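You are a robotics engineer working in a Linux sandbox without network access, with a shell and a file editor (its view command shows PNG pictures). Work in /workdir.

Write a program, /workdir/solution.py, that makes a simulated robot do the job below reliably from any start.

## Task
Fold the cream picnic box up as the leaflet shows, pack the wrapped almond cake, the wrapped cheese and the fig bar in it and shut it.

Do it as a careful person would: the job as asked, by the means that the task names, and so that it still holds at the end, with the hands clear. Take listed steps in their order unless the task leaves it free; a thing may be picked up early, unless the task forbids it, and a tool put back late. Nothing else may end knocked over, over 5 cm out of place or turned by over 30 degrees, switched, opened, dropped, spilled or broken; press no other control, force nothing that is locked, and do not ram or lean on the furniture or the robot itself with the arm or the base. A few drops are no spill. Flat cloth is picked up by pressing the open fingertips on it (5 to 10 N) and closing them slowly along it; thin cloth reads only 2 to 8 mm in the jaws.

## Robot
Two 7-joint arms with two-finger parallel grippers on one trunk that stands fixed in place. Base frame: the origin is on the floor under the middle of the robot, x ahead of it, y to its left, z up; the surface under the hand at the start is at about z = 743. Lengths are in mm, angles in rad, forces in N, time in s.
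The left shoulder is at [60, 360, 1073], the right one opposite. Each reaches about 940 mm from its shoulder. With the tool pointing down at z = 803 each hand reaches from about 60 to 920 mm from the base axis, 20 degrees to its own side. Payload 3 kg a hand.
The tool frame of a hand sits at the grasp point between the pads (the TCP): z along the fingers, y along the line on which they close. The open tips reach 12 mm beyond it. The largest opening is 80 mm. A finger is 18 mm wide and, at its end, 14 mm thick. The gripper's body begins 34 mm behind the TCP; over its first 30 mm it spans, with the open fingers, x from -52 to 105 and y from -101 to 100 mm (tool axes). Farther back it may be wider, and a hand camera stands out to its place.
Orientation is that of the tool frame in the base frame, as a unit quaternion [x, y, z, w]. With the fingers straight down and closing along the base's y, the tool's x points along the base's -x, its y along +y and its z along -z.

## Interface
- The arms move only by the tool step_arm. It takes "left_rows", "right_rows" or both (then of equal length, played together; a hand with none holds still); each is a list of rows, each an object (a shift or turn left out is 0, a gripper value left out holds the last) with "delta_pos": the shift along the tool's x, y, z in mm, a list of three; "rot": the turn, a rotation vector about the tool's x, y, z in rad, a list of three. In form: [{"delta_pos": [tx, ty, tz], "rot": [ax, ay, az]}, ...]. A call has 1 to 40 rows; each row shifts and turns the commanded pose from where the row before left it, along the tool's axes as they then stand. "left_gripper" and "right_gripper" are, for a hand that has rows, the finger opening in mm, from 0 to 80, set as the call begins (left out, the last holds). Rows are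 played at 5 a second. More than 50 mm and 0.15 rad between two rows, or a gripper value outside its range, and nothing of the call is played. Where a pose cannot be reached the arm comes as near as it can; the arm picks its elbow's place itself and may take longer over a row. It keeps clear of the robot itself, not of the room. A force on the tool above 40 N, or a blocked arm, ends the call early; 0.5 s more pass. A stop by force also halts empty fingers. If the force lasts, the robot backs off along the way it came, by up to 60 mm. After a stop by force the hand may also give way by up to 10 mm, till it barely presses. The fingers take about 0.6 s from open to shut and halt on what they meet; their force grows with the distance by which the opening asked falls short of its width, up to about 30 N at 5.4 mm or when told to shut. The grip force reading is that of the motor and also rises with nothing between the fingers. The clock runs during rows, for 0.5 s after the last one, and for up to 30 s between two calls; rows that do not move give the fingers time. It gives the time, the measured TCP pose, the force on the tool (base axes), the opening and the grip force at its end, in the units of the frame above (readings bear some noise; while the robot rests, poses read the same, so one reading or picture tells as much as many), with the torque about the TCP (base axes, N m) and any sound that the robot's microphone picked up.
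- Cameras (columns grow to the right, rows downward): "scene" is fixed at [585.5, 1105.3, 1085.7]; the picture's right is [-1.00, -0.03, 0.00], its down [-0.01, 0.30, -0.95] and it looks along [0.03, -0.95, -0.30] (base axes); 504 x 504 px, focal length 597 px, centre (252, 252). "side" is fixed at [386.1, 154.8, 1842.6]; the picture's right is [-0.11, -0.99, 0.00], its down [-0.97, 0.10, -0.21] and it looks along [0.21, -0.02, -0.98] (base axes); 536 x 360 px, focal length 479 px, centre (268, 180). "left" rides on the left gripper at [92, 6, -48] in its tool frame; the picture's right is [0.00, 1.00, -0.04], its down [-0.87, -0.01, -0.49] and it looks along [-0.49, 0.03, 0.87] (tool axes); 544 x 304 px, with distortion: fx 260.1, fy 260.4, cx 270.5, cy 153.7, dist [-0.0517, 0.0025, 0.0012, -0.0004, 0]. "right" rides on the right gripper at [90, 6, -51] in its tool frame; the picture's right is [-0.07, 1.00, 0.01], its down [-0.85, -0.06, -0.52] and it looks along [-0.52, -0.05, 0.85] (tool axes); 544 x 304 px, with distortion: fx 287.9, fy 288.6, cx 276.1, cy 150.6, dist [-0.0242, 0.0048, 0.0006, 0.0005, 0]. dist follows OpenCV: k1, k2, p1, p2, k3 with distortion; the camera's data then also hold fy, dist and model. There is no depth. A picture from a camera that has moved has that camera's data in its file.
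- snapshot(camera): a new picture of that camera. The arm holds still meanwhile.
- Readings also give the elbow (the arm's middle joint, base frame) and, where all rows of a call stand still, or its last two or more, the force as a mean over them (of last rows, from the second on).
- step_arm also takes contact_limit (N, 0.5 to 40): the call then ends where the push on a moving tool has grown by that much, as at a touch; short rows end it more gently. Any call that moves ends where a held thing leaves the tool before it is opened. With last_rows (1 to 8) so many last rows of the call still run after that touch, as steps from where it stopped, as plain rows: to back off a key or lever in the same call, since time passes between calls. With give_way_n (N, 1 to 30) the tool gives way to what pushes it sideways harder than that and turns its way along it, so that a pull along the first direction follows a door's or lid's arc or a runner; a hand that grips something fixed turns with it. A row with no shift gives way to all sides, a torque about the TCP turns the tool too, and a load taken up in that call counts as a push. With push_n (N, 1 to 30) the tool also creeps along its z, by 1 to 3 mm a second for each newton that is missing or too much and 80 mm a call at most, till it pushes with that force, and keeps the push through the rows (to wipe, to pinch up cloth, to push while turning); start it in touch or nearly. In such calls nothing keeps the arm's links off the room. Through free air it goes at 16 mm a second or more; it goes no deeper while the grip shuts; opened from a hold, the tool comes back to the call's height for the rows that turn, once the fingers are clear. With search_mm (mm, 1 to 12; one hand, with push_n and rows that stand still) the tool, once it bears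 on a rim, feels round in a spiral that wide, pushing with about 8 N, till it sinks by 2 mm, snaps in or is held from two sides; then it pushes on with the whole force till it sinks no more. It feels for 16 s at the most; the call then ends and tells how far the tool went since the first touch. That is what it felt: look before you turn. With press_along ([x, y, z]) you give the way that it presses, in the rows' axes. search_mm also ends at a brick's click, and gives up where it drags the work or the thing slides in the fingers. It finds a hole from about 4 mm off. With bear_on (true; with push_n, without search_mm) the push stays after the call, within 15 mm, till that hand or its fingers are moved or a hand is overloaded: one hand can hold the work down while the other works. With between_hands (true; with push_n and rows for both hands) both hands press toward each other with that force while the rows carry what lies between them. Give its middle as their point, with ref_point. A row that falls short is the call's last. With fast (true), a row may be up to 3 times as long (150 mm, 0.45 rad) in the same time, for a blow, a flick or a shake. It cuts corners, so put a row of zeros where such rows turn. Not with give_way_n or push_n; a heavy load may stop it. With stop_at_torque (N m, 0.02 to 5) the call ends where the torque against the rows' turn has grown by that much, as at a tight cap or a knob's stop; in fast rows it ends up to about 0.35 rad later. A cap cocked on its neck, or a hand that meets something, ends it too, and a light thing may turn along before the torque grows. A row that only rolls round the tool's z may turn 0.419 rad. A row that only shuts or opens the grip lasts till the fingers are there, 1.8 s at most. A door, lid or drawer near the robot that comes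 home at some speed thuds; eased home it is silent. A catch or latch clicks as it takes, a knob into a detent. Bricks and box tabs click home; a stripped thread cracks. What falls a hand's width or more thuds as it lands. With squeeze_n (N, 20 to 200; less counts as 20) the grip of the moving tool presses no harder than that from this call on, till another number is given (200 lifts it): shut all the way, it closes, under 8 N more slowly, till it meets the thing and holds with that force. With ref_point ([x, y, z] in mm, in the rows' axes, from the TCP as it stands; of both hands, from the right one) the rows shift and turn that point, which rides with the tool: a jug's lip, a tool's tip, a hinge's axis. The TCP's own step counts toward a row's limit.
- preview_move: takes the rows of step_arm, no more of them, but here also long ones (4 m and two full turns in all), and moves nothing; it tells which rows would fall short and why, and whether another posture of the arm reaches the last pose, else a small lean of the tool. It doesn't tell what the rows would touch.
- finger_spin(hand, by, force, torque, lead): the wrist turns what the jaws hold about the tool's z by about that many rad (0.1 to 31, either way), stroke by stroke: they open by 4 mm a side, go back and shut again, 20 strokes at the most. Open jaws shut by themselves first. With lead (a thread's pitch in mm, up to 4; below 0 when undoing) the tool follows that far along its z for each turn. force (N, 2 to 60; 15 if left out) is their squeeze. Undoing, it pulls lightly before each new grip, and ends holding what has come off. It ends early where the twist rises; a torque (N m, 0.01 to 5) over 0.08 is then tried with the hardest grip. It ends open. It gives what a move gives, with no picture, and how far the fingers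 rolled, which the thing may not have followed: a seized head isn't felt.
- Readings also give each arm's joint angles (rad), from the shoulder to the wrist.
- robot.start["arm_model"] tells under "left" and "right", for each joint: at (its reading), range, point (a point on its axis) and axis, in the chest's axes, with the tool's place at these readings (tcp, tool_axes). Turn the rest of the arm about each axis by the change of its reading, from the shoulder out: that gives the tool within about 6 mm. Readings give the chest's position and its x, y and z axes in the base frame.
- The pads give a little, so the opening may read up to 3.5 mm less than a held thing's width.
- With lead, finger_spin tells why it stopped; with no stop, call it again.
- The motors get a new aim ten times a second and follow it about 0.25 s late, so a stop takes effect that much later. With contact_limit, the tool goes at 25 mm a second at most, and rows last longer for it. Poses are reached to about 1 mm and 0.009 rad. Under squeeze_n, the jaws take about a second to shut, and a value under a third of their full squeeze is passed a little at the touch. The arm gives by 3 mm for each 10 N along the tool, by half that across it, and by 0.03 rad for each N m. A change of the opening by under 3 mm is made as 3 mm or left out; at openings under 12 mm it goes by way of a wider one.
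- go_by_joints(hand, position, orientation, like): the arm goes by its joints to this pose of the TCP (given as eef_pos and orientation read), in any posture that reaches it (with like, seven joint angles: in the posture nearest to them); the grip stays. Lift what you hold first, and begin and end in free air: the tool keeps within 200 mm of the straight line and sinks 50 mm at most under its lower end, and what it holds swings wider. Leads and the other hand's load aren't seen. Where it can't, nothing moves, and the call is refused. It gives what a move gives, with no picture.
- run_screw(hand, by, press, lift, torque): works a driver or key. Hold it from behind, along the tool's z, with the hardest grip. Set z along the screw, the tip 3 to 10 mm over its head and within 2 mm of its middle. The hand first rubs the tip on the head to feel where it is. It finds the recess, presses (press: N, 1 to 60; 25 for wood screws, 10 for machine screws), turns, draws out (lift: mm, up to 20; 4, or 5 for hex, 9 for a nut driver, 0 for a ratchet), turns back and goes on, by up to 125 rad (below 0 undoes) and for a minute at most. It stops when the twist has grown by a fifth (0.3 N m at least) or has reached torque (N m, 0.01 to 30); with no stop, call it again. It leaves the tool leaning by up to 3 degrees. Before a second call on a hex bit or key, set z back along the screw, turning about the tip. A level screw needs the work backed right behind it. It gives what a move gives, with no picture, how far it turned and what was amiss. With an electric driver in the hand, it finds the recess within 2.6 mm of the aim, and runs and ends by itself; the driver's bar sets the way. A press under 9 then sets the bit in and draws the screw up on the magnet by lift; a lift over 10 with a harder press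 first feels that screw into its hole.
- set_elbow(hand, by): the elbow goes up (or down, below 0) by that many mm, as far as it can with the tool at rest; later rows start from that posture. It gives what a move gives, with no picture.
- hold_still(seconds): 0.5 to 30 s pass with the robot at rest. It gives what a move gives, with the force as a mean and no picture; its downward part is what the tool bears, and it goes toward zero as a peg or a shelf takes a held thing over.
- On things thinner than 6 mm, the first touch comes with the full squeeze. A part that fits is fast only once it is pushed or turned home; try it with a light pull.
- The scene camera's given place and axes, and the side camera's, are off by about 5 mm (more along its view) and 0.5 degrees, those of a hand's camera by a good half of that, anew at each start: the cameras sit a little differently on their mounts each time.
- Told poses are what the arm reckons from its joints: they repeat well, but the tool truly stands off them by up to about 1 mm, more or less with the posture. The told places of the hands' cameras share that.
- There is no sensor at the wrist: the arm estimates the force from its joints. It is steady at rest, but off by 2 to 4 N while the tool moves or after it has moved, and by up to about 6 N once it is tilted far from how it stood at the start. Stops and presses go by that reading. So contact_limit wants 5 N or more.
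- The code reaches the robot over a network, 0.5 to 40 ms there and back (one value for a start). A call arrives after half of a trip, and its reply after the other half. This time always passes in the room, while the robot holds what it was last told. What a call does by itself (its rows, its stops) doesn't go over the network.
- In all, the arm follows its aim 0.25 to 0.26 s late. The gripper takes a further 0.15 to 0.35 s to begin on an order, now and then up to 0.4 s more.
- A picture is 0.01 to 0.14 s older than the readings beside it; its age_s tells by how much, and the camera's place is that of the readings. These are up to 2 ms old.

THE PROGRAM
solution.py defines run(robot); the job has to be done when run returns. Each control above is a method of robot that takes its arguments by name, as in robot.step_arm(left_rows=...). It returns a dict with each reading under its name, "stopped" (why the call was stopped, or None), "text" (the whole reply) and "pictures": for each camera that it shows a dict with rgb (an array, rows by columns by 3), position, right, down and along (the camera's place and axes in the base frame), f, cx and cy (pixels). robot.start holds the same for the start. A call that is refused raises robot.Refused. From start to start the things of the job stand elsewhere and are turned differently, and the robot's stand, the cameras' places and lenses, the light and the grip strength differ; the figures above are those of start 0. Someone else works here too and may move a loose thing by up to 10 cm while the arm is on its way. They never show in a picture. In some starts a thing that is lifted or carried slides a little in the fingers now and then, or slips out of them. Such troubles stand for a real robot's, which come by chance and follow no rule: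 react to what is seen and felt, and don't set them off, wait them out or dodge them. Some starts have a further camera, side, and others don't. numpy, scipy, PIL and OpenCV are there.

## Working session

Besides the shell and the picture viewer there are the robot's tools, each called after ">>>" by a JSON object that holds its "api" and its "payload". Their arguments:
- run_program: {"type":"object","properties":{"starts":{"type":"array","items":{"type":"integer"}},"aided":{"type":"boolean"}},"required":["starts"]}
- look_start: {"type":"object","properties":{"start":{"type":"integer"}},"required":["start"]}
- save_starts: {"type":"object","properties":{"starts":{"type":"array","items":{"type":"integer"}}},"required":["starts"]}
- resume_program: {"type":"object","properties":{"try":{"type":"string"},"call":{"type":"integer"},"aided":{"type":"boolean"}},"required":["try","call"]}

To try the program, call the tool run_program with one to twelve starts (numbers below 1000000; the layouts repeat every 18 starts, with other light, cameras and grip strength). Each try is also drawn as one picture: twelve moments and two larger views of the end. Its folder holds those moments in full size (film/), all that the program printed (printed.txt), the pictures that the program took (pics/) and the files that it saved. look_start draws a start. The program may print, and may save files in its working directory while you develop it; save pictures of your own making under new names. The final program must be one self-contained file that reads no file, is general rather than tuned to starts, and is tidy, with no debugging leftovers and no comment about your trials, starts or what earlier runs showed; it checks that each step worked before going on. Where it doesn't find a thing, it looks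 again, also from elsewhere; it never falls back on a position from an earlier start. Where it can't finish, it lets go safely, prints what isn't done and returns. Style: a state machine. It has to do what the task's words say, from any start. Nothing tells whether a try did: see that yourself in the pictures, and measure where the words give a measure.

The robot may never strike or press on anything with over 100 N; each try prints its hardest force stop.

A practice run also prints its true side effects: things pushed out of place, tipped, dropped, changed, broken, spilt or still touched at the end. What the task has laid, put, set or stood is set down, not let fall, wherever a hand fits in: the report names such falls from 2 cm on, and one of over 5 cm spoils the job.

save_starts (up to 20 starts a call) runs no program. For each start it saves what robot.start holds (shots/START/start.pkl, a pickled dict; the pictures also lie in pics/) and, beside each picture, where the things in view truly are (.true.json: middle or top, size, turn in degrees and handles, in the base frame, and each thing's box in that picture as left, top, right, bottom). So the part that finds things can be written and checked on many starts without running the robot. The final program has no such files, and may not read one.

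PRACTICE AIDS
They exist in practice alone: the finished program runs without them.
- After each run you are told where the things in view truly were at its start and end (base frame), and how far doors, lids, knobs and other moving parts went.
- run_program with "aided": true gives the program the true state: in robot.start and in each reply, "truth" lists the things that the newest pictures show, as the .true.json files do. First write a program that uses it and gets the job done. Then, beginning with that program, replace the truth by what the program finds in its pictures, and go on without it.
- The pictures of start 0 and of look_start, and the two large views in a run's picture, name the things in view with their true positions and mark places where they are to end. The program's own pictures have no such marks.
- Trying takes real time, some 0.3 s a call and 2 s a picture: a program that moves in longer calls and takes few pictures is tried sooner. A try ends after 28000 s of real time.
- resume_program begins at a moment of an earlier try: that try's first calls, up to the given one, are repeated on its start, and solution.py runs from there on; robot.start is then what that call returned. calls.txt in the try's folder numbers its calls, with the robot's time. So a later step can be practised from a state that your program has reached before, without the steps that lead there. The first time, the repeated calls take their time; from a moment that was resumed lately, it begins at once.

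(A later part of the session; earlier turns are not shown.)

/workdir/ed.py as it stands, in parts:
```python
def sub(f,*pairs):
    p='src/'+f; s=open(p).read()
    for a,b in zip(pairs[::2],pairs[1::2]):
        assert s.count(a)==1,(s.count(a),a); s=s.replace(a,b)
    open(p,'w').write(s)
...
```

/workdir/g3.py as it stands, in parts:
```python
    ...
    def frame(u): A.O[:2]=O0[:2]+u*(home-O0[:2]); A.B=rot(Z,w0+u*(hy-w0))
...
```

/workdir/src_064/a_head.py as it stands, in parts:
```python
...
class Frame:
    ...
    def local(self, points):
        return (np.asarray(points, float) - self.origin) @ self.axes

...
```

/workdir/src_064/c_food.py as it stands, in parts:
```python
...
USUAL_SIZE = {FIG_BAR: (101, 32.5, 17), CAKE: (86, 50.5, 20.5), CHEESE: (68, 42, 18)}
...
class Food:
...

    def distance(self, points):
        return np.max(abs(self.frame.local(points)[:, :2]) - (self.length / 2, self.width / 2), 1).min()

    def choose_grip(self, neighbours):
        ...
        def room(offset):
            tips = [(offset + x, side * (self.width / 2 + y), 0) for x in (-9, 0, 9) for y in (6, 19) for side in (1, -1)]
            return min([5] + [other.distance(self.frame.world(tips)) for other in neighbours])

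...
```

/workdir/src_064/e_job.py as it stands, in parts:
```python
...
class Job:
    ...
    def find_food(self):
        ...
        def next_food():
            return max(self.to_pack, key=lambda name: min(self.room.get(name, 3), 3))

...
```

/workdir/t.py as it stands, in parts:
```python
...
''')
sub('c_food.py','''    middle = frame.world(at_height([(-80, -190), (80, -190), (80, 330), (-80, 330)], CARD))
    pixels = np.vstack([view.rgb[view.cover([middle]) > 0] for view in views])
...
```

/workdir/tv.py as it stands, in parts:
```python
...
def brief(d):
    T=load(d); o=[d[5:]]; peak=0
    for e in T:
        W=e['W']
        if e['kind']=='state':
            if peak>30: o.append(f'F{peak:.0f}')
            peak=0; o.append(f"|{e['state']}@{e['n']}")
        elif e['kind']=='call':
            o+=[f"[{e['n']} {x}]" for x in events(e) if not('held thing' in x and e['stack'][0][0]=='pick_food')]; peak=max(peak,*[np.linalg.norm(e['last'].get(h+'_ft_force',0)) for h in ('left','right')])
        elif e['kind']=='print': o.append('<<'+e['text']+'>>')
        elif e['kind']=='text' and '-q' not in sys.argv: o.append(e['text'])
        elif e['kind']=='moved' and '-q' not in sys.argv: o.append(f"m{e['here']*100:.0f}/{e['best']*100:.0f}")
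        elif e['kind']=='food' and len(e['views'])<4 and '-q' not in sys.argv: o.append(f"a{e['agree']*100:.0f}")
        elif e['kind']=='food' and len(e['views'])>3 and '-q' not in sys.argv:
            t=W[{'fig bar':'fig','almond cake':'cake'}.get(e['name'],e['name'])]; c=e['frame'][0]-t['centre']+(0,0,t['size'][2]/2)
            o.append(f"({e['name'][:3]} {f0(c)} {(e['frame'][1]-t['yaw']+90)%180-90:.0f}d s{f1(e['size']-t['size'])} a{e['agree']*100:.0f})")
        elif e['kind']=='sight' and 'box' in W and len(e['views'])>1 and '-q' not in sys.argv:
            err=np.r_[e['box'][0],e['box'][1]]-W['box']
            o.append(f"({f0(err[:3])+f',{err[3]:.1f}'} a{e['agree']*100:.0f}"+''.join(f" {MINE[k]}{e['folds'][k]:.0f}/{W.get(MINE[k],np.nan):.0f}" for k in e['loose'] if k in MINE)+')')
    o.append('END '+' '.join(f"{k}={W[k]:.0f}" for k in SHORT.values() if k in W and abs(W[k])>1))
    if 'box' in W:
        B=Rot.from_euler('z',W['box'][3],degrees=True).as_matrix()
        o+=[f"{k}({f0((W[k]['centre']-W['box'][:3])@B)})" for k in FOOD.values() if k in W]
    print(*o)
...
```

```bash
cd /workdir && python3 - <<'E'
from ed import *
sub('c_food.py','''    def distance(self, points):
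        return np.max(abs(self.frame.local(points)[:, :2]) - (self.length / 2, self.width / 2), 1).min()
''','''    def half_size(self):
        """Half the length and width, on the large side: an edge that a neighbour hides makes a food look small."""
        return np.maximum((self.length + 2, self.width + 2), USUAL_SIZE[self.name][:2]) / 2

    def distance(self, points):
        return np.max(abs(self.frame.local(points)[:, :2]) - self.half_size(), 1).min()
''','''            tips = [(offset + x, side * (self.width / 2 + y), 0) for x in (-9, 0, 9) for y in (6, 19) for side in (1, -1)]
''','''            across = [side * (self.half_size()[1] + y) for y in (5, 20) for side in (1, -1)]
            tips = [(offset + x, y, 0) for x in (-9, 0, 9) for y in across]
''')
sub('e_job.py','min(self.room.get(name, 3), 3))','min(self.room.get(name, 2), 2))')
E
python3 mk.py; sed -i 's/^            t=W\[{/            if "cake" not in W: o.append(f"a{e[chr(97)+chr(103)+chr(114)+chr(101)*2]*100:.0f}"); continue\n            t=W[{/' tv.py; sed -i "s/        elif e\['kind'\]=='sight' and 'box' in W/        elif e['kind']=='sight' and 'box' not in W and '-q' not in sys.argv: o.append(f\"(a{e['agree']*100:.0f}\"+''.join(f\" {MINE[k]}{e['folds'][k]:.0f}\" for k in e['loose'])+')')\n&/" tv.py; python3 tv.py 64_201 -q
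```

```text
1536 lines
064_start201 |find_blank@0 |crease_sides@14 |check_tray@32 |raise_sides@38 |check_tray@50 |fold_back_ears@57 |check_tray@71 |hold_tray@77 |fold_front_ears@81 |check_front@89 |raise_front@96 |check_front@104 |roll_front@111 |lock_front@125 [126 STOP row 3 (right hand): the held thing left the tool] [131 heard: click, click] |move_box@144 |check_lid@152 |fold_back@158 |check_lid@176 |crease_wings@182 |check_lid@196 |raise_wings@202 |check_lid@215 |find_food@221 |pick_food@234 |place_food@307 [313 STOP row 6 (right hand): the held thing left the tool] |find_food@317 |pick_food@330 |place_food@381 |find_food@391 |pick_food@410 |place_food@468 |check_lid@478 |shut_lid@485 |check_shut@509 END L=89 R=89 LF=90 RF=90 LB=90 RB=90 F=90 T=79 I=100 B=88 Lid=93 LW=90 RW=90 Fl=87 cake(-35,31,14) cheese(38,31,12) fig(20,-48,11)
```

>>> {"api": "run_program", "payload": {"starts": [3006,3007,3008,3012,3013,3015,3017,3023]}}

```text
start 3006: the program ran to its end; ended at 815 s after 507 calls; force stops 0; side effects: none; picture: runs/065_start3006/film.png
truly, at the start (base frame, mm): cream picnic box middle [586.0, 234.0, 744.0], turned 11.0 degrees; wrapped almond cake middle [550.0, -223.0, 764.0], turned -33.0 degrees; cream picnic box inside top [586.0, 235.0, 746.0], turned 11.0 degrees; wrapped cheese middle [589.0, -130.0, 763.0], turned -19.0 degrees; fig bar middle [636.0, -75.0, 762.0], turned -31.0 degrees; picnic serving board middle [594.0, -148.0, 748.0], turned 143.0 degrees; cream picnic box left side middle [466.0, 210.0, 744.0], turned to 0.0 degrees (shut 90.0, open 0.0); cream picnic box back wall middle [562.0, 359.0, 744.0], turned to -0.0 degrees (shut 90.0, open 0.0); cream picnic box left back ear middle [442.0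, 335.0, 744.0], turned to 0.0 degrees (shut 90.0, open 0.0); cream picnic box front wall middle [611.0, 109.0, 744.0], turned to -0.0 degrees (shut 90.0, open 0.0); cream picnic box left front ear middle [491.0, 85.0, 744.0], turned to -0.0 degrees (shut 90.0, open 0.0); cream picnic box right side middle [706.0, 257.0, 744.0], turned to 0.0 degrees (shut 90.0, open 0.0); cream picnic box inner wall middle [622.0, 52.0, 744.0], turned to 0.0 degrees (shut 90.0, open 0.0); cream picnic box wall top middle [616.0, 80.0, 744.0], turned to -0.0 degrees (shut 90.0, open 0.0); cream picnic box right back ear middle [682.0, 381.0, 744.0], turned to 0.0 degrees (shut 90.0, open 0.0); cream picnic box lid middle [539.0, 478.0, 744.0], turned to 0.0 degrees (shut 90.0, open 0.0)
truly, at the end (base frame, mm): cream picnic box middle [577.0, 143.0, 744.0], turned 33.0 degrees; wrapped almond cake middle [531.0, 150.0, 756.0], turned 123.0 degrees; cream picnic box inside top [576.0, 145.0, 746.0], turned 33.0 degrees; wrapped cheese middle [591.0, 190.0, 755.0], turned 123.0 degrees; fig bar middle [620.0, 114.0, 754.0], turned 33.0 degrees; cream picnic box wall top middle [631.0, 61.0, 796.0], turned to 78.7 degrees (shut 90.0, open 0.0); cream picnic box front wall middle [633.0, 58.0, 770.0], turned to 89.6 degrees (shut 90.0, open 0.0); cream picnic box inner wall middle [629.0, 64.0, 772.0], turned to 100.3 degrees (shut 90.0, open 0.0); cream picnic box lid flap middle [626.0, 68.0, 772.0], turned to 86.7 degrees (shut 90.0, open 0.0); cream picnic box left front ear middle [574.0, 24.0, 770.0], turned to 89.6 degrees (shut 90.0, open 0.0); cream picnic box back wall middle [521.0, 229.0, 770.0], turned to 87.6 degrees (shut 90.0, open 0.0); cream picnic box left back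 ear middle [466.0, 188.0, 770.0], turned to 89.7 degrees (shut 90.0, open 0.0); cream picnic box right front ear middle [687.0, 98.0, 770.0], turned to 89.6 degrees (shut 90.0, open 0.0); cream picnic box right back ear middle [580.0, 263.0, 770.0], turned to 89.7 degrees (shut 90.0, open 0.0); picnic serving board middle [594.0, -148.0, 748.0], turned 143.0 degrees; cream picnic box lid middle [573.0, 149.0, 794.0], turned to 93.1 degrees (shut 90.0, open 0.0)
truly, parts that move: cream picnic box left side turns from 90 (shut) to 0 (open) degrees: 0 at the start, 0 to 133.3 on the way, 89.4 at the end; cream picnic box back wall turns from 90 (shut) to 0 (open) degrees: -0 at the start, -1.3 to 90.6 on the way, 87.6 at the end; cream picnic box left back ear turns from 90 (shut) to 0 (open) degrees: 0 at the start, 0 to 163.3 on the way, 89.7 at the end; cream picnic box front wall turns from 90 (shut) to 0 (open) degrees: -0 at the start, -0 to 90.6 on the way, 89.6 at the end; cream picnic box left front ear turns from 90 (shut) to 0 (open) degrees: -0 at the start, -0.2 to 129.8 on the way, 89.6 at the end; cream picnic box right side turns from 90 (shut) to 0 (open) degrees: 0 at the start, 0 to 134.2 on the way, 89.4 at the end; cream picnic box inner wall turns from 90 (shut) to 0 (open) degrees: 0 at the start, 0 to 119.6 on the way, 100.3 at the end; cream picnic box wall top turns from 90 (shut) to 0 (open) degrees: -0 at the start, -0 to 97.8 on the way, 78.7 at the end

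start 3007: the program ran to its end; ended at 848 s after 529 calls; force stops 0; side effects: none; picture: runs/065_start3007/film.png
truly, at the start (base frame, mm): cream picnic box middle [617.0, 280.0, 751.0], turned 8.0 degrees; wrapped almond cake middle [674.0, -123.0, 771.0], turned 47.0 degrees; cream picnic box inside top [617.0, 282.0, 752.0], turned 8.0 degrees; wrapped cheese middle [594.0, -99.0, 770.0], turned -101.0 degrees; fig bar middle [744.0, -165.0, 770.0], turned -103.0 degrees; picnic serving board middle [667.0, -130.0, 755.0], turned 74.0 degrees; cream picnic box left back ear middle [479.0, 389.0, 751.0], turned to 0.0 degrees (shut 90.0, open 0.0); cream picnic box left side middle [496.0, 264.0, 751.0], turned to 0.0 degrees (shut 90.0, open 0.0); cream picnic box back wall middle [600.0, 406.0, 751.0], turned to -0.0 degrees (shut 90.0, open 0.0); cream picnic box left lid wing middle [472.0, 516.0, 751.0], turned to 0.0 degrees (shut 90.0, open 0.0); cream picnic box lid middle [584.0, 527.0, 751.0], turned to 0.0 degrees (shut 90.0, open 0.0); cream picnic box left front ear middle [513.0, 137.0, 751.0], turned to -0.0 degrees (shut 90.0, open 0.0); cream picnic box right back ear middle [721.0, 422.0, 751.0], turned to 0.0 degrees (shut 90.0, open 0.0); cream picnic box front wall middle [634.0, 154.0, 751.0], turned to -0.0 degrees (shut 90.0, open 0.0); cream picnic box right side middle [738.0, 296.0, 751.0], turned to 0.0 degrees (shut 90.0, open 0.0); cream picnic box wall top middle [638.0, 125.0, 751.0], turned to -0.0 degrees (shut 90.0, open 0.0)
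truly, at the end (base frame, mm): cream picnic box middle [567.0, 128.0, 751.0], turned 34.0 degrees; wrapped almond cake middle [521.0, 135.0, 763.0], turned 124.0 degrees; cream picnic box inside top [566.0, 129.0, 752.0], turned 34.0 degrees; wrapped cheese middle [580.0, 175.0, 762.0], turned -56.0 degrees; fig bar middle [610.0, 99.0, 762.0], turned -146.0 degrees; cream picnic box wall top middle [622.0, 46.0, 803.0], turned to 79.7 degrees (shut 90.0, open 0.0); cream picnic box back wall middle [510.0, 213.0, 777.0], turned to 87.6 degrees (shut 90.0, open 0.0); cream picnic box front wall middle [624.0, 44.0, 777.0], turned to 89.5 degrees (shut 90.0, open 0.0); cream picnic box inner wall middle [620.0, 49.0, 778.0], turned to 99.4 degrees (shut 90.0, open 0.0); cream picnic box lid flap middle [617.0, 53.0, 779.0], turned to 86.9 degrees (shut 90.0, open 0.0); cream picnic box right front ear middle [678.0, 84.0, 777.0], turned to 89.6 degrees (shut 90.0, open 0.0); cream picnic box right back ear middle [569.0, 248.0, 777.0], turned to 89.8 degrees (shut 90.0, open 0.0); cream picnic box left back ear middle [455.0, 171.0, 777.0], turned to 89.7 degrees (shut 90.0, open 0.0); cream picnic box left front ear middle [566.0, 9.0, 777.0], turned to 89.6 degrees (shut 90.0, open 0.0); picnic serving board middle [667.0, -130.0, 755.0], turned 74.0 degrees; cream picnic box lid middle [563.0, 134.0, 801.0], turned to 92.8 degrees (shut 90.0, open 0.0)
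truly, parts that move: cream picnic box left back ear turns from 90 (shut) to 0 (open) degrees: 0 at the start, 0 to 159.3 on the way, 89.7 at the end; cream picnic box left side turns from 90 (shut) to 0 (open) degrees: 0 at the start, 0 to 133.3 on the way, 89.3 at the end; cream picnic box back wall turns from 90 (shut) to 0 (open) degrees: -0 at the start, -0.9 to 90.5 on the way, 87.6 at the end; cream picnic box left lid wing turns from 90 (shut) to 0 (open) degrees: 0 at the start, 0 to 172 on the way, 99.9 at the end; cream picnic box lid turns from 90 (shut) to 0 (open) degrees: 0 at the start, -5.5 to 92.8 on the way, 92.8 at the end; cream picnic box left front ear turns from 90 (shut) to 0 (open) degrees: -0 at the start, -0.2 to 129.8 on the way, 89.6 at the end; cream picnic box right back ear turns from 90 (shut) to 0 (open) degrees: 0 at the start, -0.6 to 164.8 on the way, 89.8 at the end; cream picnic box front wall turns from 90 (shut) to 0 (open) degrees: -0 at the start, -0 to 91.2 on the way, 89.5 at the end

start 3008: the program ran to its end; ended at 938 s after 574 calls; force stops 0; side effects: none; picture: runs/065_start3008/film.png
truly, at the start (base frame, mm): cream picnic box middle [593.0, 171.0, 748.0], turned 9.0 degrees; wrapped almond cake middle [553.0, -179.0, 767.0], turned 14.0 degrees; cream picnic box inside top [592.0, 172.0, 749.0], turned 9.0 degrees; wrapped cheese middle [643.0, -174.0, 767.0], turned -87.0 degrees; fig bar middle [727.0, -145.0, 765.0], turned 78.0 degrees; cream picnic box back wall middle [572.0, 296.0, 748.0], turned to -0.0 degrees (shut 90.0, open 0.0); cream picnic box right back ear middle [693.0, 315.0, 748.0], turned to 0.0 degrees (shut 90.0, open 0.0); picnic serving board middle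 [638.0, -172.0, 752.0], turned 95.0 degrees; cream picnic box right side middle [713.0, 190.0, 748.0], turned to 0.0 degrees (shut 90.0, open 0.0); cream picnic box lid middle [553.0, 417.0, 748.0], turned to 0.0 degrees (shut 90.0, open 0.0); cream picnic box right lid wing middle [663.0, 438.0, 748.0], turned to 0.0 degrees (shut 90.0, open 0.0); cream picnic box left back ear middle [452.0, 276.0, 748.0], turned to 0.0 degrees (shut 90.0, open 0.0); cream picnic box left side middle [472.0, 151.0, 748.0], turned to 0.0 degrees (shut 90.0, open 0.0); cream picnic box left lid wing middle [441.0, 402.0, 748.0], turned to 0.0 degrees (shut 90.0, open 0.0); cream picnic box front wall middle [613.0, 45.0, 748.0], turned to -0.0 degrees (shut 90.0, open 0.0); cream picnic box inner wall middle [622.0, -11.0, 748.0], turned to 0.0 degrees (shut 90.0, open 0.0)
truly, at the end (base frame, mm): cream picnic box middle [562.0, 130.0, 748.0], turned 33.0 degrees; wrapped almond cake middle [517.0, 136.0, 759.0], turned 122.0 degrees; wrapped cheese middle [577.0, 176.0, 759.0], turned -58.0 degrees; fig bar middle [606.0, 101.0, 757.0], turned 33.0 degrees; cream picnic box wall top middle [615.0, 47.0, 799.0], turned to 80.2 degrees (shut 90.0, open 0.0); cream picnic box front wall middle [617.0, 45.0, 773.0], turned to 89.5 degrees (shut 90.0, open 0.0); cream picnic box inner wall middle [613.0, 51.0, 775.0], turned to 98.9 degrees (shut 90.0, open 0.0); cream picnic box lid flap middle [610.0, 54.0, 776.0], turned to 87.0 degrees (shut 90.0, open 0.0); cream picnic box back wall middle [506.0, 217.0, 773.0], turned to 87.6 degrees (shut 90.0, open 0.0); cream picnic box right front ear middle [672.0, 84.0, 774.0], turned to 89.6 degrees (shut 90.0, open 0.0); cream picnic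 box left front ear middle [558.0, 11.0, 774.0], turned to 89.6 degrees (shut 90.0, open 0.0); cream picnic box left back ear middle [451.0, 176.0, 774.0], turned to 89.7 degrees (shut 90.0, open 0.0); cream picnic box lid middle [558.0, 136.0, 798.0], turned to 92.7 degrees (shut 90.0, open 0.0); picnic serving board middle [638.0, -172.0, 752.0], turned 95.0 degrees; cream picnic box right lid wing middle [637.0, 183.0, 778.0], turned to 91.8 degrees (shut 90.0, open 0.0); cream picnic box right side middle [643.0, 183.0, 773.0], turned to 89.3 degrees (shut 90.0, open 0.0)
truly, parts that move: cream picnic box back wall turns from 90 (shut) to 0 (open) degrees: -0 at the start, -1 to 90.6 on the way, 87.6 at the end; cream picnic box right back ear turns from 90 (shut) to 0 (open) degrees: 0 at the start, -0.1 to 163.5 on the way, 89.7 at the end; cream picnic box right side turns from 90 (shut) to 0 (open) degrees: 0 at the start, 0 to 134.3 on the way, 89.3 at the end; cream picnic box lid turns from 90 (shut) to 0 (open) degrees: 0 at the start, -5.4 to 92.7 on the way, 92.7 at the end; cream picnic box right lid wing turns from 90 (shut) to 0 (open) degrees: 0 at the start, 0 to 158.6 on the way, 91.8 at the end; cream picnic box left back ear turns from 90 (shut) to 0 (open) degrees: 0 at the start, -0.7 to 161.1 on the way, 89.7 at the end; cream picnic box left side turns from 90 (shut) to 0 (open) degrees: 0 at the start, 0 to 134.7 on the way, 89.3 at the end; cream picnic box left lid wing turns from 90 (shut) to 0 (open) degrees: 0 at the start, -0.3 to 172 on the way, 102.4 at the end

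start 3012: the program ran to its end; ended at 870 s after 546 calls; force stops 0; side effects: none; picture: runs/065_start3012/film.png
truly, at the start (base frame, mm): cream picnic box middle [578.0, 199.0, 746.0], turned 4.0 degrees; wrapped almond cake middle [797.0, -108.0, 765.0], turned -141.0 degrees; cream picnic box inside top [578.0, 201.0, 747.0], turned 4.0 degrees; wrapped cheese middle [764.0, -190.0, 764.0], turned -178.0 degrees; fig bar middle [725.0, -266.0, 764.0], turned 125.0 degrees; cream picnic box left side middle [456.0, 191.0, 746.0], turned to 0.0 degrees (shut 90.0, open 0.0); cream picnic box back wall middle [570.0, 326.0, 746.0], turned to -0.0 degrees (shut 90.0, open 0.0); cream picnic box left back ear middle [448.0, 317.0, 746.0], turned to 0.0 degrees (shut 90.0, open 0.0); cream picnic box front wall middle [587.0, 72.0, 746.0], turned to -0.0 degrees (shut 90.0, open 0.0); cream picnic box right side middle [700.0, 207.0, 746.0], turned to 0.0 degrees (shut 90.0, open 0.0); cream picnic box left front ear middle [465.0, 64.0, 746.0], turned to -0.0 degrees (shut 90.0, open 0.0); picnic serving board middle [757.0, -183.0, 750.0], turned -28.0 degrees; cream picnic box right back ear middle [692.0, 333.0, 746.0], turned to 0.0 degrees (shut 90.0, open 0.0); cream picnic box wall top middle [589.0, 43.0, 746.0], turned to -0.0 degrees (shut 90.0, open 0.0); cream picnic box lid middle [562.0, 448.0, 746.0], turned to 0.0 degrees (shut 90.0, open 0.0); cream picnic box left lid wing middle [450.0, 444.0, 746.0], turned to 0.0 degrees (shut 90.0, open 0.0)
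truly, at the end (base frame, mm): cream picnic box middle [579.0, 146.0, 746.0], turned 32.0 degrees; wrapped almond cake middle [534.0, 153.0, 756.0], turned -58.0 degrees; cream picnic box inside top [578.0, 147.0, 747.0], turned 32.0 degrees; wrapped cheese middle [595.0, 191.0, 756.0], turned -58.0 degrees; fig bar middle [623.0, 116.0, 756.0], turned 31.0 degrees; cream picnic box wall top middle [631.0, 62.0, 797.0], turned to 79.3 degrees (shut 90.0, open 0.0); cream picnic box front wall middle [633.0, 60.0, 771.0], turned to 89.5 degrees (shut 90.0, open 0.0); cream picnic box inner wall middle [629.0, 66.0, 773.0], turned to 99.8 degrees (shut 90.0, open 0.0); cream picnic box left front ear middle [574.0, 27.0, 772.0], turned to 89.6 degrees (shut 90.0, open 0.0); cream picnic box back wall middle [525.0, 233.0, 771.0], turned to 87.6 degrees (shut 90.0, open 0.0); cream picnic box lid flap middle [627.0, 69.0, 772.0], turned to 86.4 degrees (shut 90.0, open 0.0); cream picnic box left back ear middle [469.0, 193.0, 771.0], turned to 89.7 degrees (shut 90.0, open 0.0); cream picnic box right front ear middle [689.0, 98.0, 772.0], turned to 89.6 degrees (shut 90.0, open 0.0); cream picnic box right back ear middle [585.0, 265.0, 771.0], turned to 89.7 degrees (shut 90.0, open 0.0); cream picnic box lid middle [575.0, 152.0, 795.0], turned to 93.4 degrees (shut 90.0, open 0.0); picnic serving board middle [757.0, -183.0, 750.0], turned -28.0 degrees
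truly, parts that move: cream picnic box left side turns from 90 (shut) to 0 (open) degrees: 0 at the start, 0 to 134 on the way, 89.4 at the end; cream picnic box back wall turns from 90 (shut) to 0 (open) degrees: -0 at the start, -1 to 90.5 on the way, 87.6 at the end; cream picnic box left back ear turns from 90 (shut) to 0 (open) degrees: 0 at the start, 0 to 159.9 on the way, 89.7 at the end; cream picnic box front wall turns from 90 (shut) to 0 (open) degrees: -0 at the start, -0.5 to 90.5 on the way, 89.5 at the end; cream picnic box right side turns from 90 (shut) to 0 (open) degrees: 0 at the start, 0 to 134.6 on the way, 89.4 at the end; cream picnic box left front ear turns from 90 (shut) to 0 (open) degrees: -0 at the start, -0.3 to 129.1 on the way, 89.6 at the end; cream picnic box right back ear turns from 90 (shut) to 0 (open) degrees: 0 at the start, -0.5 to 164.1 on the way, 89.7 at the end; cream picnic box wall top turns from 90 (shut) to 0 (open) degrees: -0 at the start, -0 to 97.5 on the way, 79.3 at the end

start 3013: the program ran to its end; ended at 883 s after 540 calls; force stops 0; side effects: none; picture: runs/065_start3013/film.png
truly, at the start (base frame, mm): cream picnic box middle [533.0, 279.0, 743.0], turned 11.0 degrees; wrapped almond cake middle [710.0, -35.0, 762.0], turned -173.0 degrees; cream picnic box inside top [532.0, 281.0, 744.0], turned 11.0 degrees; wrapped cheese middle [749.0, -134.0, 761.0], turned -37.0 degrees; fig bar middle [773.0, -204.0, 761.0], turned 40.0 degrees; cream picnic box back wall middle [509.0, 404.0, 743.0], turned to -0.0 degrees (shut 90.0, open 0.0); cream picnic box left side middle [413.0, 257.0, 743.0], turned to 0.0 degrees (shut 90.0, open 0.0); cream picnic box left back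 ear middle [390.0, 381.0, 743.0], turned to 0.0 degrees (shut 90.0, open 0.0); cream picnic box right side middle [653.0, 301.0, 743.0], turned to 0.0 degrees (shut 90.0, open 0.0); cream picnic box right back ear middle [630.0, 426.0, 743.0], turned to 0.0 degrees (shut 90.0, open 0.0); cream picnic box front wall middle [556.0, 154.0, 743.0], turned to -0.0 degrees (shut 90.0, open 0.0); cream picnic box lid middle [487.0, 524.0, 743.0], turned to 0.0 degrees (shut 90.0, open 0.0); cream picnic box left front ear middle [436.0, 131.0, 743.0], turned to -0.0 degrees (shut 90.0, open 0.0); picnic serving board middle [756.0, -118.0, 747.0], turned 29.0 degrees; cream picnic box wall top middle [561.0, 125.0, 743.0], turned to -0.0 degrees (shut 90.0, open 0.0); cream picnic box left lid wing middle [376.0, 507.0, 743.0], turned to 0.0 degrees (shut 90.0, open 0.0)
truly, at the end (base frame, mm): cream picnic box middle [576.0, 150.0, 743.0], turned 32.0 degrees; wrapped almond cake middle [529.0, 158.0, 755.0], turned -58.0 degrees; cream picnic box inside top [575.0, 152.0, 744.0], turned 32.0 degrees; wrapped cheese middle [590.0, 196.0, 754.0], turned 122.0 degrees; fig bar middle [620.0, 122.0, 753.0], turned 32.0 degrees; cream picnic box right lid wing middle [529.0, 397.0, 818.0], turned to 91.4 degrees (shut 90.0, open 0.0); cream picnic box lid middle [449.0, 352.0, 798.0], turned to -2.1 degrees (shut 90.0, open 0.0); cream picnic box lid flap middle [399.0, 433.0, 853.0], turned to 53.8 degrees (shut 90.0, open 0.0); cream picnic box left lid wing middle [373.0, 300.0, 818.0], turned to 89.2 degrees (shut 90.0, open 0.0); cream picnic box right back ear middle [583.0, 268.0, 769.0], turned to 94.4 degrees (shut 90.0, open 0.0); cream picnic box back wall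 middle [509.0, 256.0, 753.0], turned to 23.3 degrees (shut 90.0, open 0.0); cream picnic box left back ear middle [466.0, 196.0, 769.0], turned to 91.9 degrees (shut 90.0, open 0.0); cream picnic box left front ear middle [570.0, 31.0, 769.0], turned to 89.6 degrees (shut 90.0, open 0.0); cream picnic box wall top middle [628.0, 67.0, 794.0], turned to 78.5 degrees (shut 90.0, open 0.0); cream picnic box front wall middle [630.0, 64.0, 768.0], turned to 89.6 degrees (shut 90.0, open 0.0); cream picnic box inner wall middle [626.0, 70.0, 770.0], turned to 100.5 degrees (shut 90.0, open 0.0)
truly, parts that move: cream picnic box back wall turns from 90 (shut) to 0 (open) degrees: -0 at the start, -1.5 to 28.6 on the way, 23.3 at the end; cream picnic box left side turns from 90 (shut) to 0 (open) degrees: 0 at the start, 0 to 131.6 on the way, 88.7 at the end; cream picnic box left back ear turns from 90 (shut) to 0 (open) degrees: 0 at the start, 0 to 161 on the way, 91.9 at the end; cream picnic box right side turns from 90 (shut) to 0 (open) degrees: 0 at the start, 0 to 133.4 on the way, 88.7 at the end; cream picnic box right back ear turns from 90 (shut) to 0 (open) degrees: 0 at the start, 0 to 164.1 on the way, 94.4 at the end; cream picnic box front wall turns from 90 (shut) to 0 (open) degrees: -0 at the start, -0 to 90.9 on the way, 89.6 at the end; cream picnic box lid turns from 90 (shut) to 0 (open) degrees: 0 at the start, -5.3 to 11.1 on the way, -2.1 at the end; cream picnic box left front ear turns from 90 (shut) to 0 (open) degrees: -0 at the start, -0.2 to 129.8 on the way, 89.6 at the end
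shut_lid: the box has been moved
shut_lid: the box has been moved
shut_lid: the box has been moved
shut_lid: the box has been moved
Not done: shutting the lid

start 3015: the program ran to its end; ended at 858 s after 543 calls; force stops 0; side effects: none; picture: runs/065_start3015/film.png
truly, at the start (base frame, mm): cream picnic box middle [612.0, 226.0, 740.0], turned -3.0 degrees; wrapped almond cake middle [647.0, -68.0, 759.0], turned -86.0 degrees; cream picnic box inside top [612.0, 228.0, 741.0], turned -3.0 degrees; wrapped cheese middle [621.0, -148.0, 759.0], turned 172.0 degrees; fig bar middle [568.0, -217.0, 758.0], turned -17.0 degrees; cream picnic box left side middle [490.0, 233.0, 740.0], turned to 0.0 degrees (shut 90.0, open 0.0); cream picnic box left front ear middle [483.0, 106.0, 740.0], turned to -0.0 degrees (shut 90.0, open 0.0); cream picnic box front wall middle [605.0, 99.0, 740.0], turned to -0.0 degrees (shut 90.0, open 0.0); cream picnic box wall top middle [603.0, 70.0, 740.0], turned to -0.0 degrees (shut 90.0, open 0.0); picnic serving board middle [615.0, -138.0, 744.0], turned -24.0 degrees; cream picnic box inner wall middle [602.0, 42.0, 740.0], turned to 0.0 degrees (shut 90.0, open 0.0); cream picnic box left back ear middle [497.0, 360.0, 740.0], turned to 0.0 degrees (shut 90.0, open 0.0); cream picnic box back wall middle [619.0, 353.0, 740.0], turned to -0.0 degrees (shut 90.0, open 0.0); cream picnic box right side middle [734.0, 219.0, 740.0], turned to 0.0 degrees (shut 90.0, open 0.0); cream picnic box right front ear middle [727.0, 92.0, 740.0], turned to -0.0 degrees (shut 90.0, open 0.0); cream picnic box right back ear middle [741.0, 346.0, 740.0], turned to 0.0 degrees (shut 90.0, open 0.0)
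truly, at the end (base frame, mm): cream picnic box middle [577.0, 147.0, 740.0], turned 32.0 degrees; wrapped almond cake middle [531.0, 155.0, 751.0], turned -58.0 degrees; cream picnic box inside top [576.0, 149.0, 741.0], turned 32.0 degrees; wrapped cheese middle [592.0, 194.0, 751.0], turned -58.0 degrees; fig bar middle [620.0, 117.0, 749.0], turned 32.0 degrees; cream picnic box wall top middle [630.0, 64.0, 791.0], turned to 79.2 degrees (shut 90.0, open 0.0); cream picnic box back wall middle [522.0, 234.0, 765.0], turned to 87.6 degrees (shut 90.0, open 0.0); cream picnic box front wall middle [631.0, 61.0, 765.0], turned to 89.5 degrees (shut 90.0, open 0.0); cream picnic box inner wall middle [627.0, 67.0, 767.0], turned to 99.9 degrees (shut 90.0, open 0.0); cream picnic box right back ear middle [583.0, 267.0, 766.0], turned to 89.7 degrees (shut 90.0, open 0.0); cream picnic box lid flap middle [625.0, 71.0, 767.0], turned to 86.7 degrees (shut 90.0, open 0.0); cream picnic box left front ear middle [572.0, 28.0, 766.0], turned to 89.6 degrees (shut 90.0, open 0.0); cream picnic box left back ear middle [467.0, 194.0, 766.0], turned to 89.7 degrees (shut 90.0, open 0.0); cream picnic box right front ear middle [687.0, 100.0, 766.0], turned to 89.6 degrees (shut 90.0, open 0.0); cream picnic box lid middle [573.0, 153.0, 790.0], turned to 93.1 degrees (shut 90.0, open 0.0); picnic serving board middle [615.0, -138.0, 744.0], turned -24.0 degrees
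truly, parts that move: cream picnic box left side turns from 90 (shut) to 0 (open) degrees: 0 at the start, 0 to 133.4 on the way, 89.4 at the end; cream picnic box left front ear turns from 90 (shut) to 0 (open) degrees: -0 at the start, -0.2 to 129.3 on the way, 89.6 at the end; cream picnic box front wall turns from 90 (shut) to 0 (open) degrees: -0 at the start, -0 to 90.7 on the way, 89.5 at the end; cream picnic box wall top turns from 90 (shut) to 0 (open) degrees: -0 at the start, -0 to 97.6 on the way, 79.2 at the end; cream picnic box inner wall turns from 90 (shut) to 0 (open) degrees: 0 at the start, 0 to 112.3 on the way, 99.9 at the end; cream picnic box left back ear turns from 90 (shut) to 0 (open) degrees: 0 at the start, 0 to 160 on the way, 89.7 at the end; cream picnic box back wall turns from 90 (shut) to 0 (open) degrees: -0 at the start, -1.3 to 90.6 on the way, 87.6 at the end; cream picnic box right side turns from 90 (shut) to 0 (open) degrees: 0 at the start, 0 to 134.1 on the way, 89.4 at the end

start 3017: the program ran to its end; ended at 806 s after 482 calls; force stops 0; side effects: none; picture: runs/065_start3017/film.png
truly, at the start (base frame, mm): cream picnic box middle [653.0, 129.0, 746.0], turned -4.0 degrees; wrapped almond cake middle [628.0, -186.0, 766.0], turned 3.0 degrees; cream picnic box inside top [653.0, 131.0, 748.0], turned -4.0 degrees; wrapped cheese middle [541.0, -159.0, 765.0], turned 78.0 degrees; fig bar middle [461.0, -142.0, 764.0], turned 71.0 degrees; cream picnic box back wall middle [661.0, 256.0, 746.0], turned to -0.0 degrees (shut 90.0, open 0.0); cream picnic box left back ear middle [539.0, 263.0, 746.0], turned to 0.0 degrees (shut 90.0, open 0.0); cream picnic box lid middle [668.0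, 378.0, 746.0], turned to 0.0 degrees (shut 90.0, open 0.0); cream picnic box right back ear middle [783.0, 248.0, 746.0], turned to 0.0 degrees (shut 90.0, open 0.0); cream picnic box left lid wing middle [557.0, 388.0, 746.0], turned to 0.0 degrees (shut 90.0, open 0.0); cream picnic box left side middle [531.0, 137.0, 746.0], turned to 0.0 degrees (shut 90.0, open 0.0); cream picnic box right lid wing middle [781.0, 374.0, 746.0], turned to 0.0 degrees (shut 90.0, open 0.0); cream picnic box right side middle [775.0, 121.0, 746.0], turned to 0.0 degrees (shut 90.0, open 0.0); cream picnic box lid flap middle [676.0, 495.0, 746.0], turned to 0.0 degrees (shut 90.0, open 0.0); picnic serving board middle [565.0, -167.0, 750.0], turned -103.0 degrees; cream picnic box front wall middle [645.0, 2.0, 746.0], turned to -0.0 degrees (shut 90.0, open 0.0)
truly, at the end (base frame, mm): cream picnic box middle [577.0, 144.0, 746.0], turned 33.0 degrees; wrapped almond cake middle [531.0, 150.0, 758.0], turned 123.0 degrees; cream picnic box inside top [576.0, 145.0, 748.0], turned 33.0 degrees; wrapped cheese middle [592.0, 189.0, 757.0], turned 123.0 degrees; fig bar middle [621.0, 114.0, 756.0], turned 34.0 degrees; cream picnic box wall top middle [631.0, 61.0, 798.0], turned to 79.1 degrees (shut 90.0, open 0.0); cream picnic box front wall middle [632.0, 58.0, 772.0], turned to 89.5 degrees (shut 90.0, open 0.0); cream picnic box inner wall middle [629.0, 64.0, 773.0], turned to 99.9 degrees (shut 90.0, open 0.0); cream picnic box lid flap middle [626.0, 68.0, 775.0], turned to 86.9 degrees (shut 90.0, open 0.0); cream picnic box back wall middle [520.0, 229.0, 772.0], turned to 87.6 degrees (shut 90.0, open 0.0); cream picnic box right front ear middle [687.0, 98.0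, 772.0], turned to 89.6 degrees (shut 90.0, open 0.0); cream picnic box left front ear middle [574.0, 24.0, 772.0], turned to 89.6 degrees (shut 90.0, open 0.0); cream picnic box left back ear middle [466.0, 188.0, 772.0], turned to 89.7 degrees (shut 90.0, open 0.0); cream picnic box lid middle [573.0, 149.0, 796.0], turned to 92.9 degrees (shut 90.0, open 0.0); cream picnic box right lid wing middle [651.0, 197.0, 776.0], turned to 92.0 degrees (shut 90.0, open 0.0); cream picnic box right side middle [658.0, 197.0, 772.0], turned to 89.3 degrees (shut 90.0, open 0.0)
truly, parts that move: cream picnic box back wall turns from 90 (shut) to 0 (open) degrees: -0 at the start, -1.1 to 90.6 on the way, 87.6 at the end; cream picnic box left back ear turns from 90 (shut) to 0 (open) degrees: 0 at the start, 0 to 161.6 on the way, 89.7 at the end; cream picnic box lid turns from 90 (shut) to 0 (open) degrees: 0 at the start, -5.3 to 92.9 on the way, 92.9 at the end; cream picnic box right back ear turns from 90 (shut) to 0 (open) degrees: 0 at the start, -0.1 to 163.3 on the way, 89.6 at the end; cream picnic box left lid wing turns from 90 (shut) to 0 (open) degrees: 0 at the start, 0 to 157.1 on the way, 90.3 at the end; cream picnic box left side turns from 90 (shut) to 0 (open) degrees: 0 at the start, 0 to 131.1 on the way, 89.3 at the end; cream picnic box right lid wing turns from 90 (shut) to 0 (open) degrees: 0 at the start, 0 to 160 on the way, 92 at the end; cream picnic box right side turns from 90 (shut) to 0 (open) degrees: 0 at the start, 0 to 134.2 on the way, 89.3 at the end

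start 3023: the program ran to its end; ended at 876 s after 566 calls; force stops 0; side effects: wj figs broken; picture: runs/065_start3023/film.png
truly, at the start (base frame, mm): cream picnic box middle [499.0, 102.0, 745.0], turned 29.0 degrees; wrapped almond cake middle [771.0, -287.0, 766.0], turned 87.0 degrees; cream picnic box inside top [498.0, 103.0, 747.0], turned 29.0 degrees; wrapped cheese middle [701.0, -256.0, 764.0], turned 98.0 degrees; fig bar middle [628.0, -272.0, 764.0], turned 82.0 degrees; cream picnic box left front ear middle [455.0, -69.0, 745.0], turned to -0.0 degrees (shut 90.0, open 0.0); picnic serving board middle [690.0, -265.0, 749.0], turned -102.0 degrees; cream picnic box back wall middle [437.0, 213.0, 745.0], turned to -0.0 degrees (shut 90.0, open 0.0); cream picnic box right side middle [606.0, 162.0, 745.0], turned to 0.0 degrees (shut 90.0, open 0.0); cream picnic box inner wall middle [589.0, -59.0, 745.0], turned to 0.0 degrees (shut 90.0, open 0.0); cream picnic box right back ear middle [543.0, 272.0, 745.0], turned to 0.0 degrees (shut 90.0, open 0.0); cream picnic box left side middle [392.0, 42.0, 745.0], turned to 0.0 degrees (shut 90.0, open 0.0); cream picnic box wall top middle [575.0, -34.0, 745.0], turned to -0.0 degrees (shut 90.0, open 0.0); cream picnic box front wall middle [561.0, -9.0, 745.0], turned to -0.0 degrees (shut 90.0, open 0.0); cream picnic box left back ear middle [331.0, 153.0, 745.0], turned to 0.0 degrees (shut 90.0, open 0.0); cream picnic box right front ear middle [668.0, 50.0, 745.0], turned to -0.0 degrees (shut 90.0, open 0.0)
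truly, at the end (base frame, mm): cream picnic box middle [575.0, 143.0, 745.0], turned 32.0 degrees; wrapped almond cake middle [530.0, 151.0, 757.0], turned 122.0 degrees; cream picnic box inside top [574.0, 145.0, 747.0], turned 32.0 degrees; wrapped cheese middle [590.0, 190.0, 755.0], turned 122.0 degrees; fig bar middle [619.0, 113.0, 755.0], turned 32.0 degrees; cream picnic box wall top middle [627.0, 60.0, 797.0], turned to 78.3 degrees (shut 90.0, open 0.0); cream picnic box back wall middle [520.0, 230.0, 771.0], turned to 87.6 degrees (shut 90.0, open 0.0); cream picnic box front wall middle [629.0, 57.0, 771.0], turned to 89.6 degrees (shut 90.0, open 0.0); cream picnic box inner wall middle [625.0, 63.0, 772.0], turned to 100.7 degrees (shut 90.0, open 0.0); cream picnic box lid flap middle [623.0, 67.0, 773.0], turned to 86.6 degrees (shut 90.0, open 0.0); cream picnic box right front ear middle [684.0, 96.0, 771.0], turned to 89.6 degrees (shut 90.0, open 0.0); cream picnic box left back ear middle [464.0, 190.0, 771.0], turned to 89.8 degrees (shut 90.0, open 0.0); cream picnic box left front ear middle [570.0, 24.0, 771.0], turned to 89.6 degrees (shut 90.0, open 0.0); cream picnic box lid middle [571.0, 149.0, 795.0], turned to 93.1 degrees (shut 90.0, open 0.0); picnic box leaflet middle [855.0, 137.0, 876.0], turned -88.0 degrees; cream picnic box right lid wing middle [650.0, 196.0, 775.0], turned to 91.7 degrees (shut 90.0, open 0.0)
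truly, parts that move: cream picnic box left front ear turns from 90 (shut) to 0 (open) degrees: -0 at the start, -0.2 to 130.8 on the way, 89.6 at the end; cream picnic box back wall turns from 90 (shut) to 0 (open) degrees: -0 at the start, -1.3 to 90.6 on the way, 87.6 at the end; cream picnic box right side turns from 90 (shut) to 0 (open) degrees: 0 at the start, 0 to 134.8 on the way, 89.4 at the end; cream picnic box inner wall turns from 90 (shut) to 0 (open) degrees: 0 at the start, 0 to 119.4 on the way, 100.7 at the end; cream picnic box right back ear turns from 90 (shut) to 0 (open) degrees: 0 at the start, -0.4 to 161.8 on the way, 89.8 at the end; cream picnic box left side turns from 90 (shut) to 0 (open) degrees: 0 at the start, 0 to 132.8 on the way, 89.4 at the end; cream picnic box wall top turns from 90 (shut) to 0 (open) degrees: -0 at the start, -0 to 98 on the way, 78.3 at the end; cream picnic box front wall turns from 90 (shut) to 0 (open) degrees: -0 at the start, -0 to 90.6 on the way, 89.6 at the end
```

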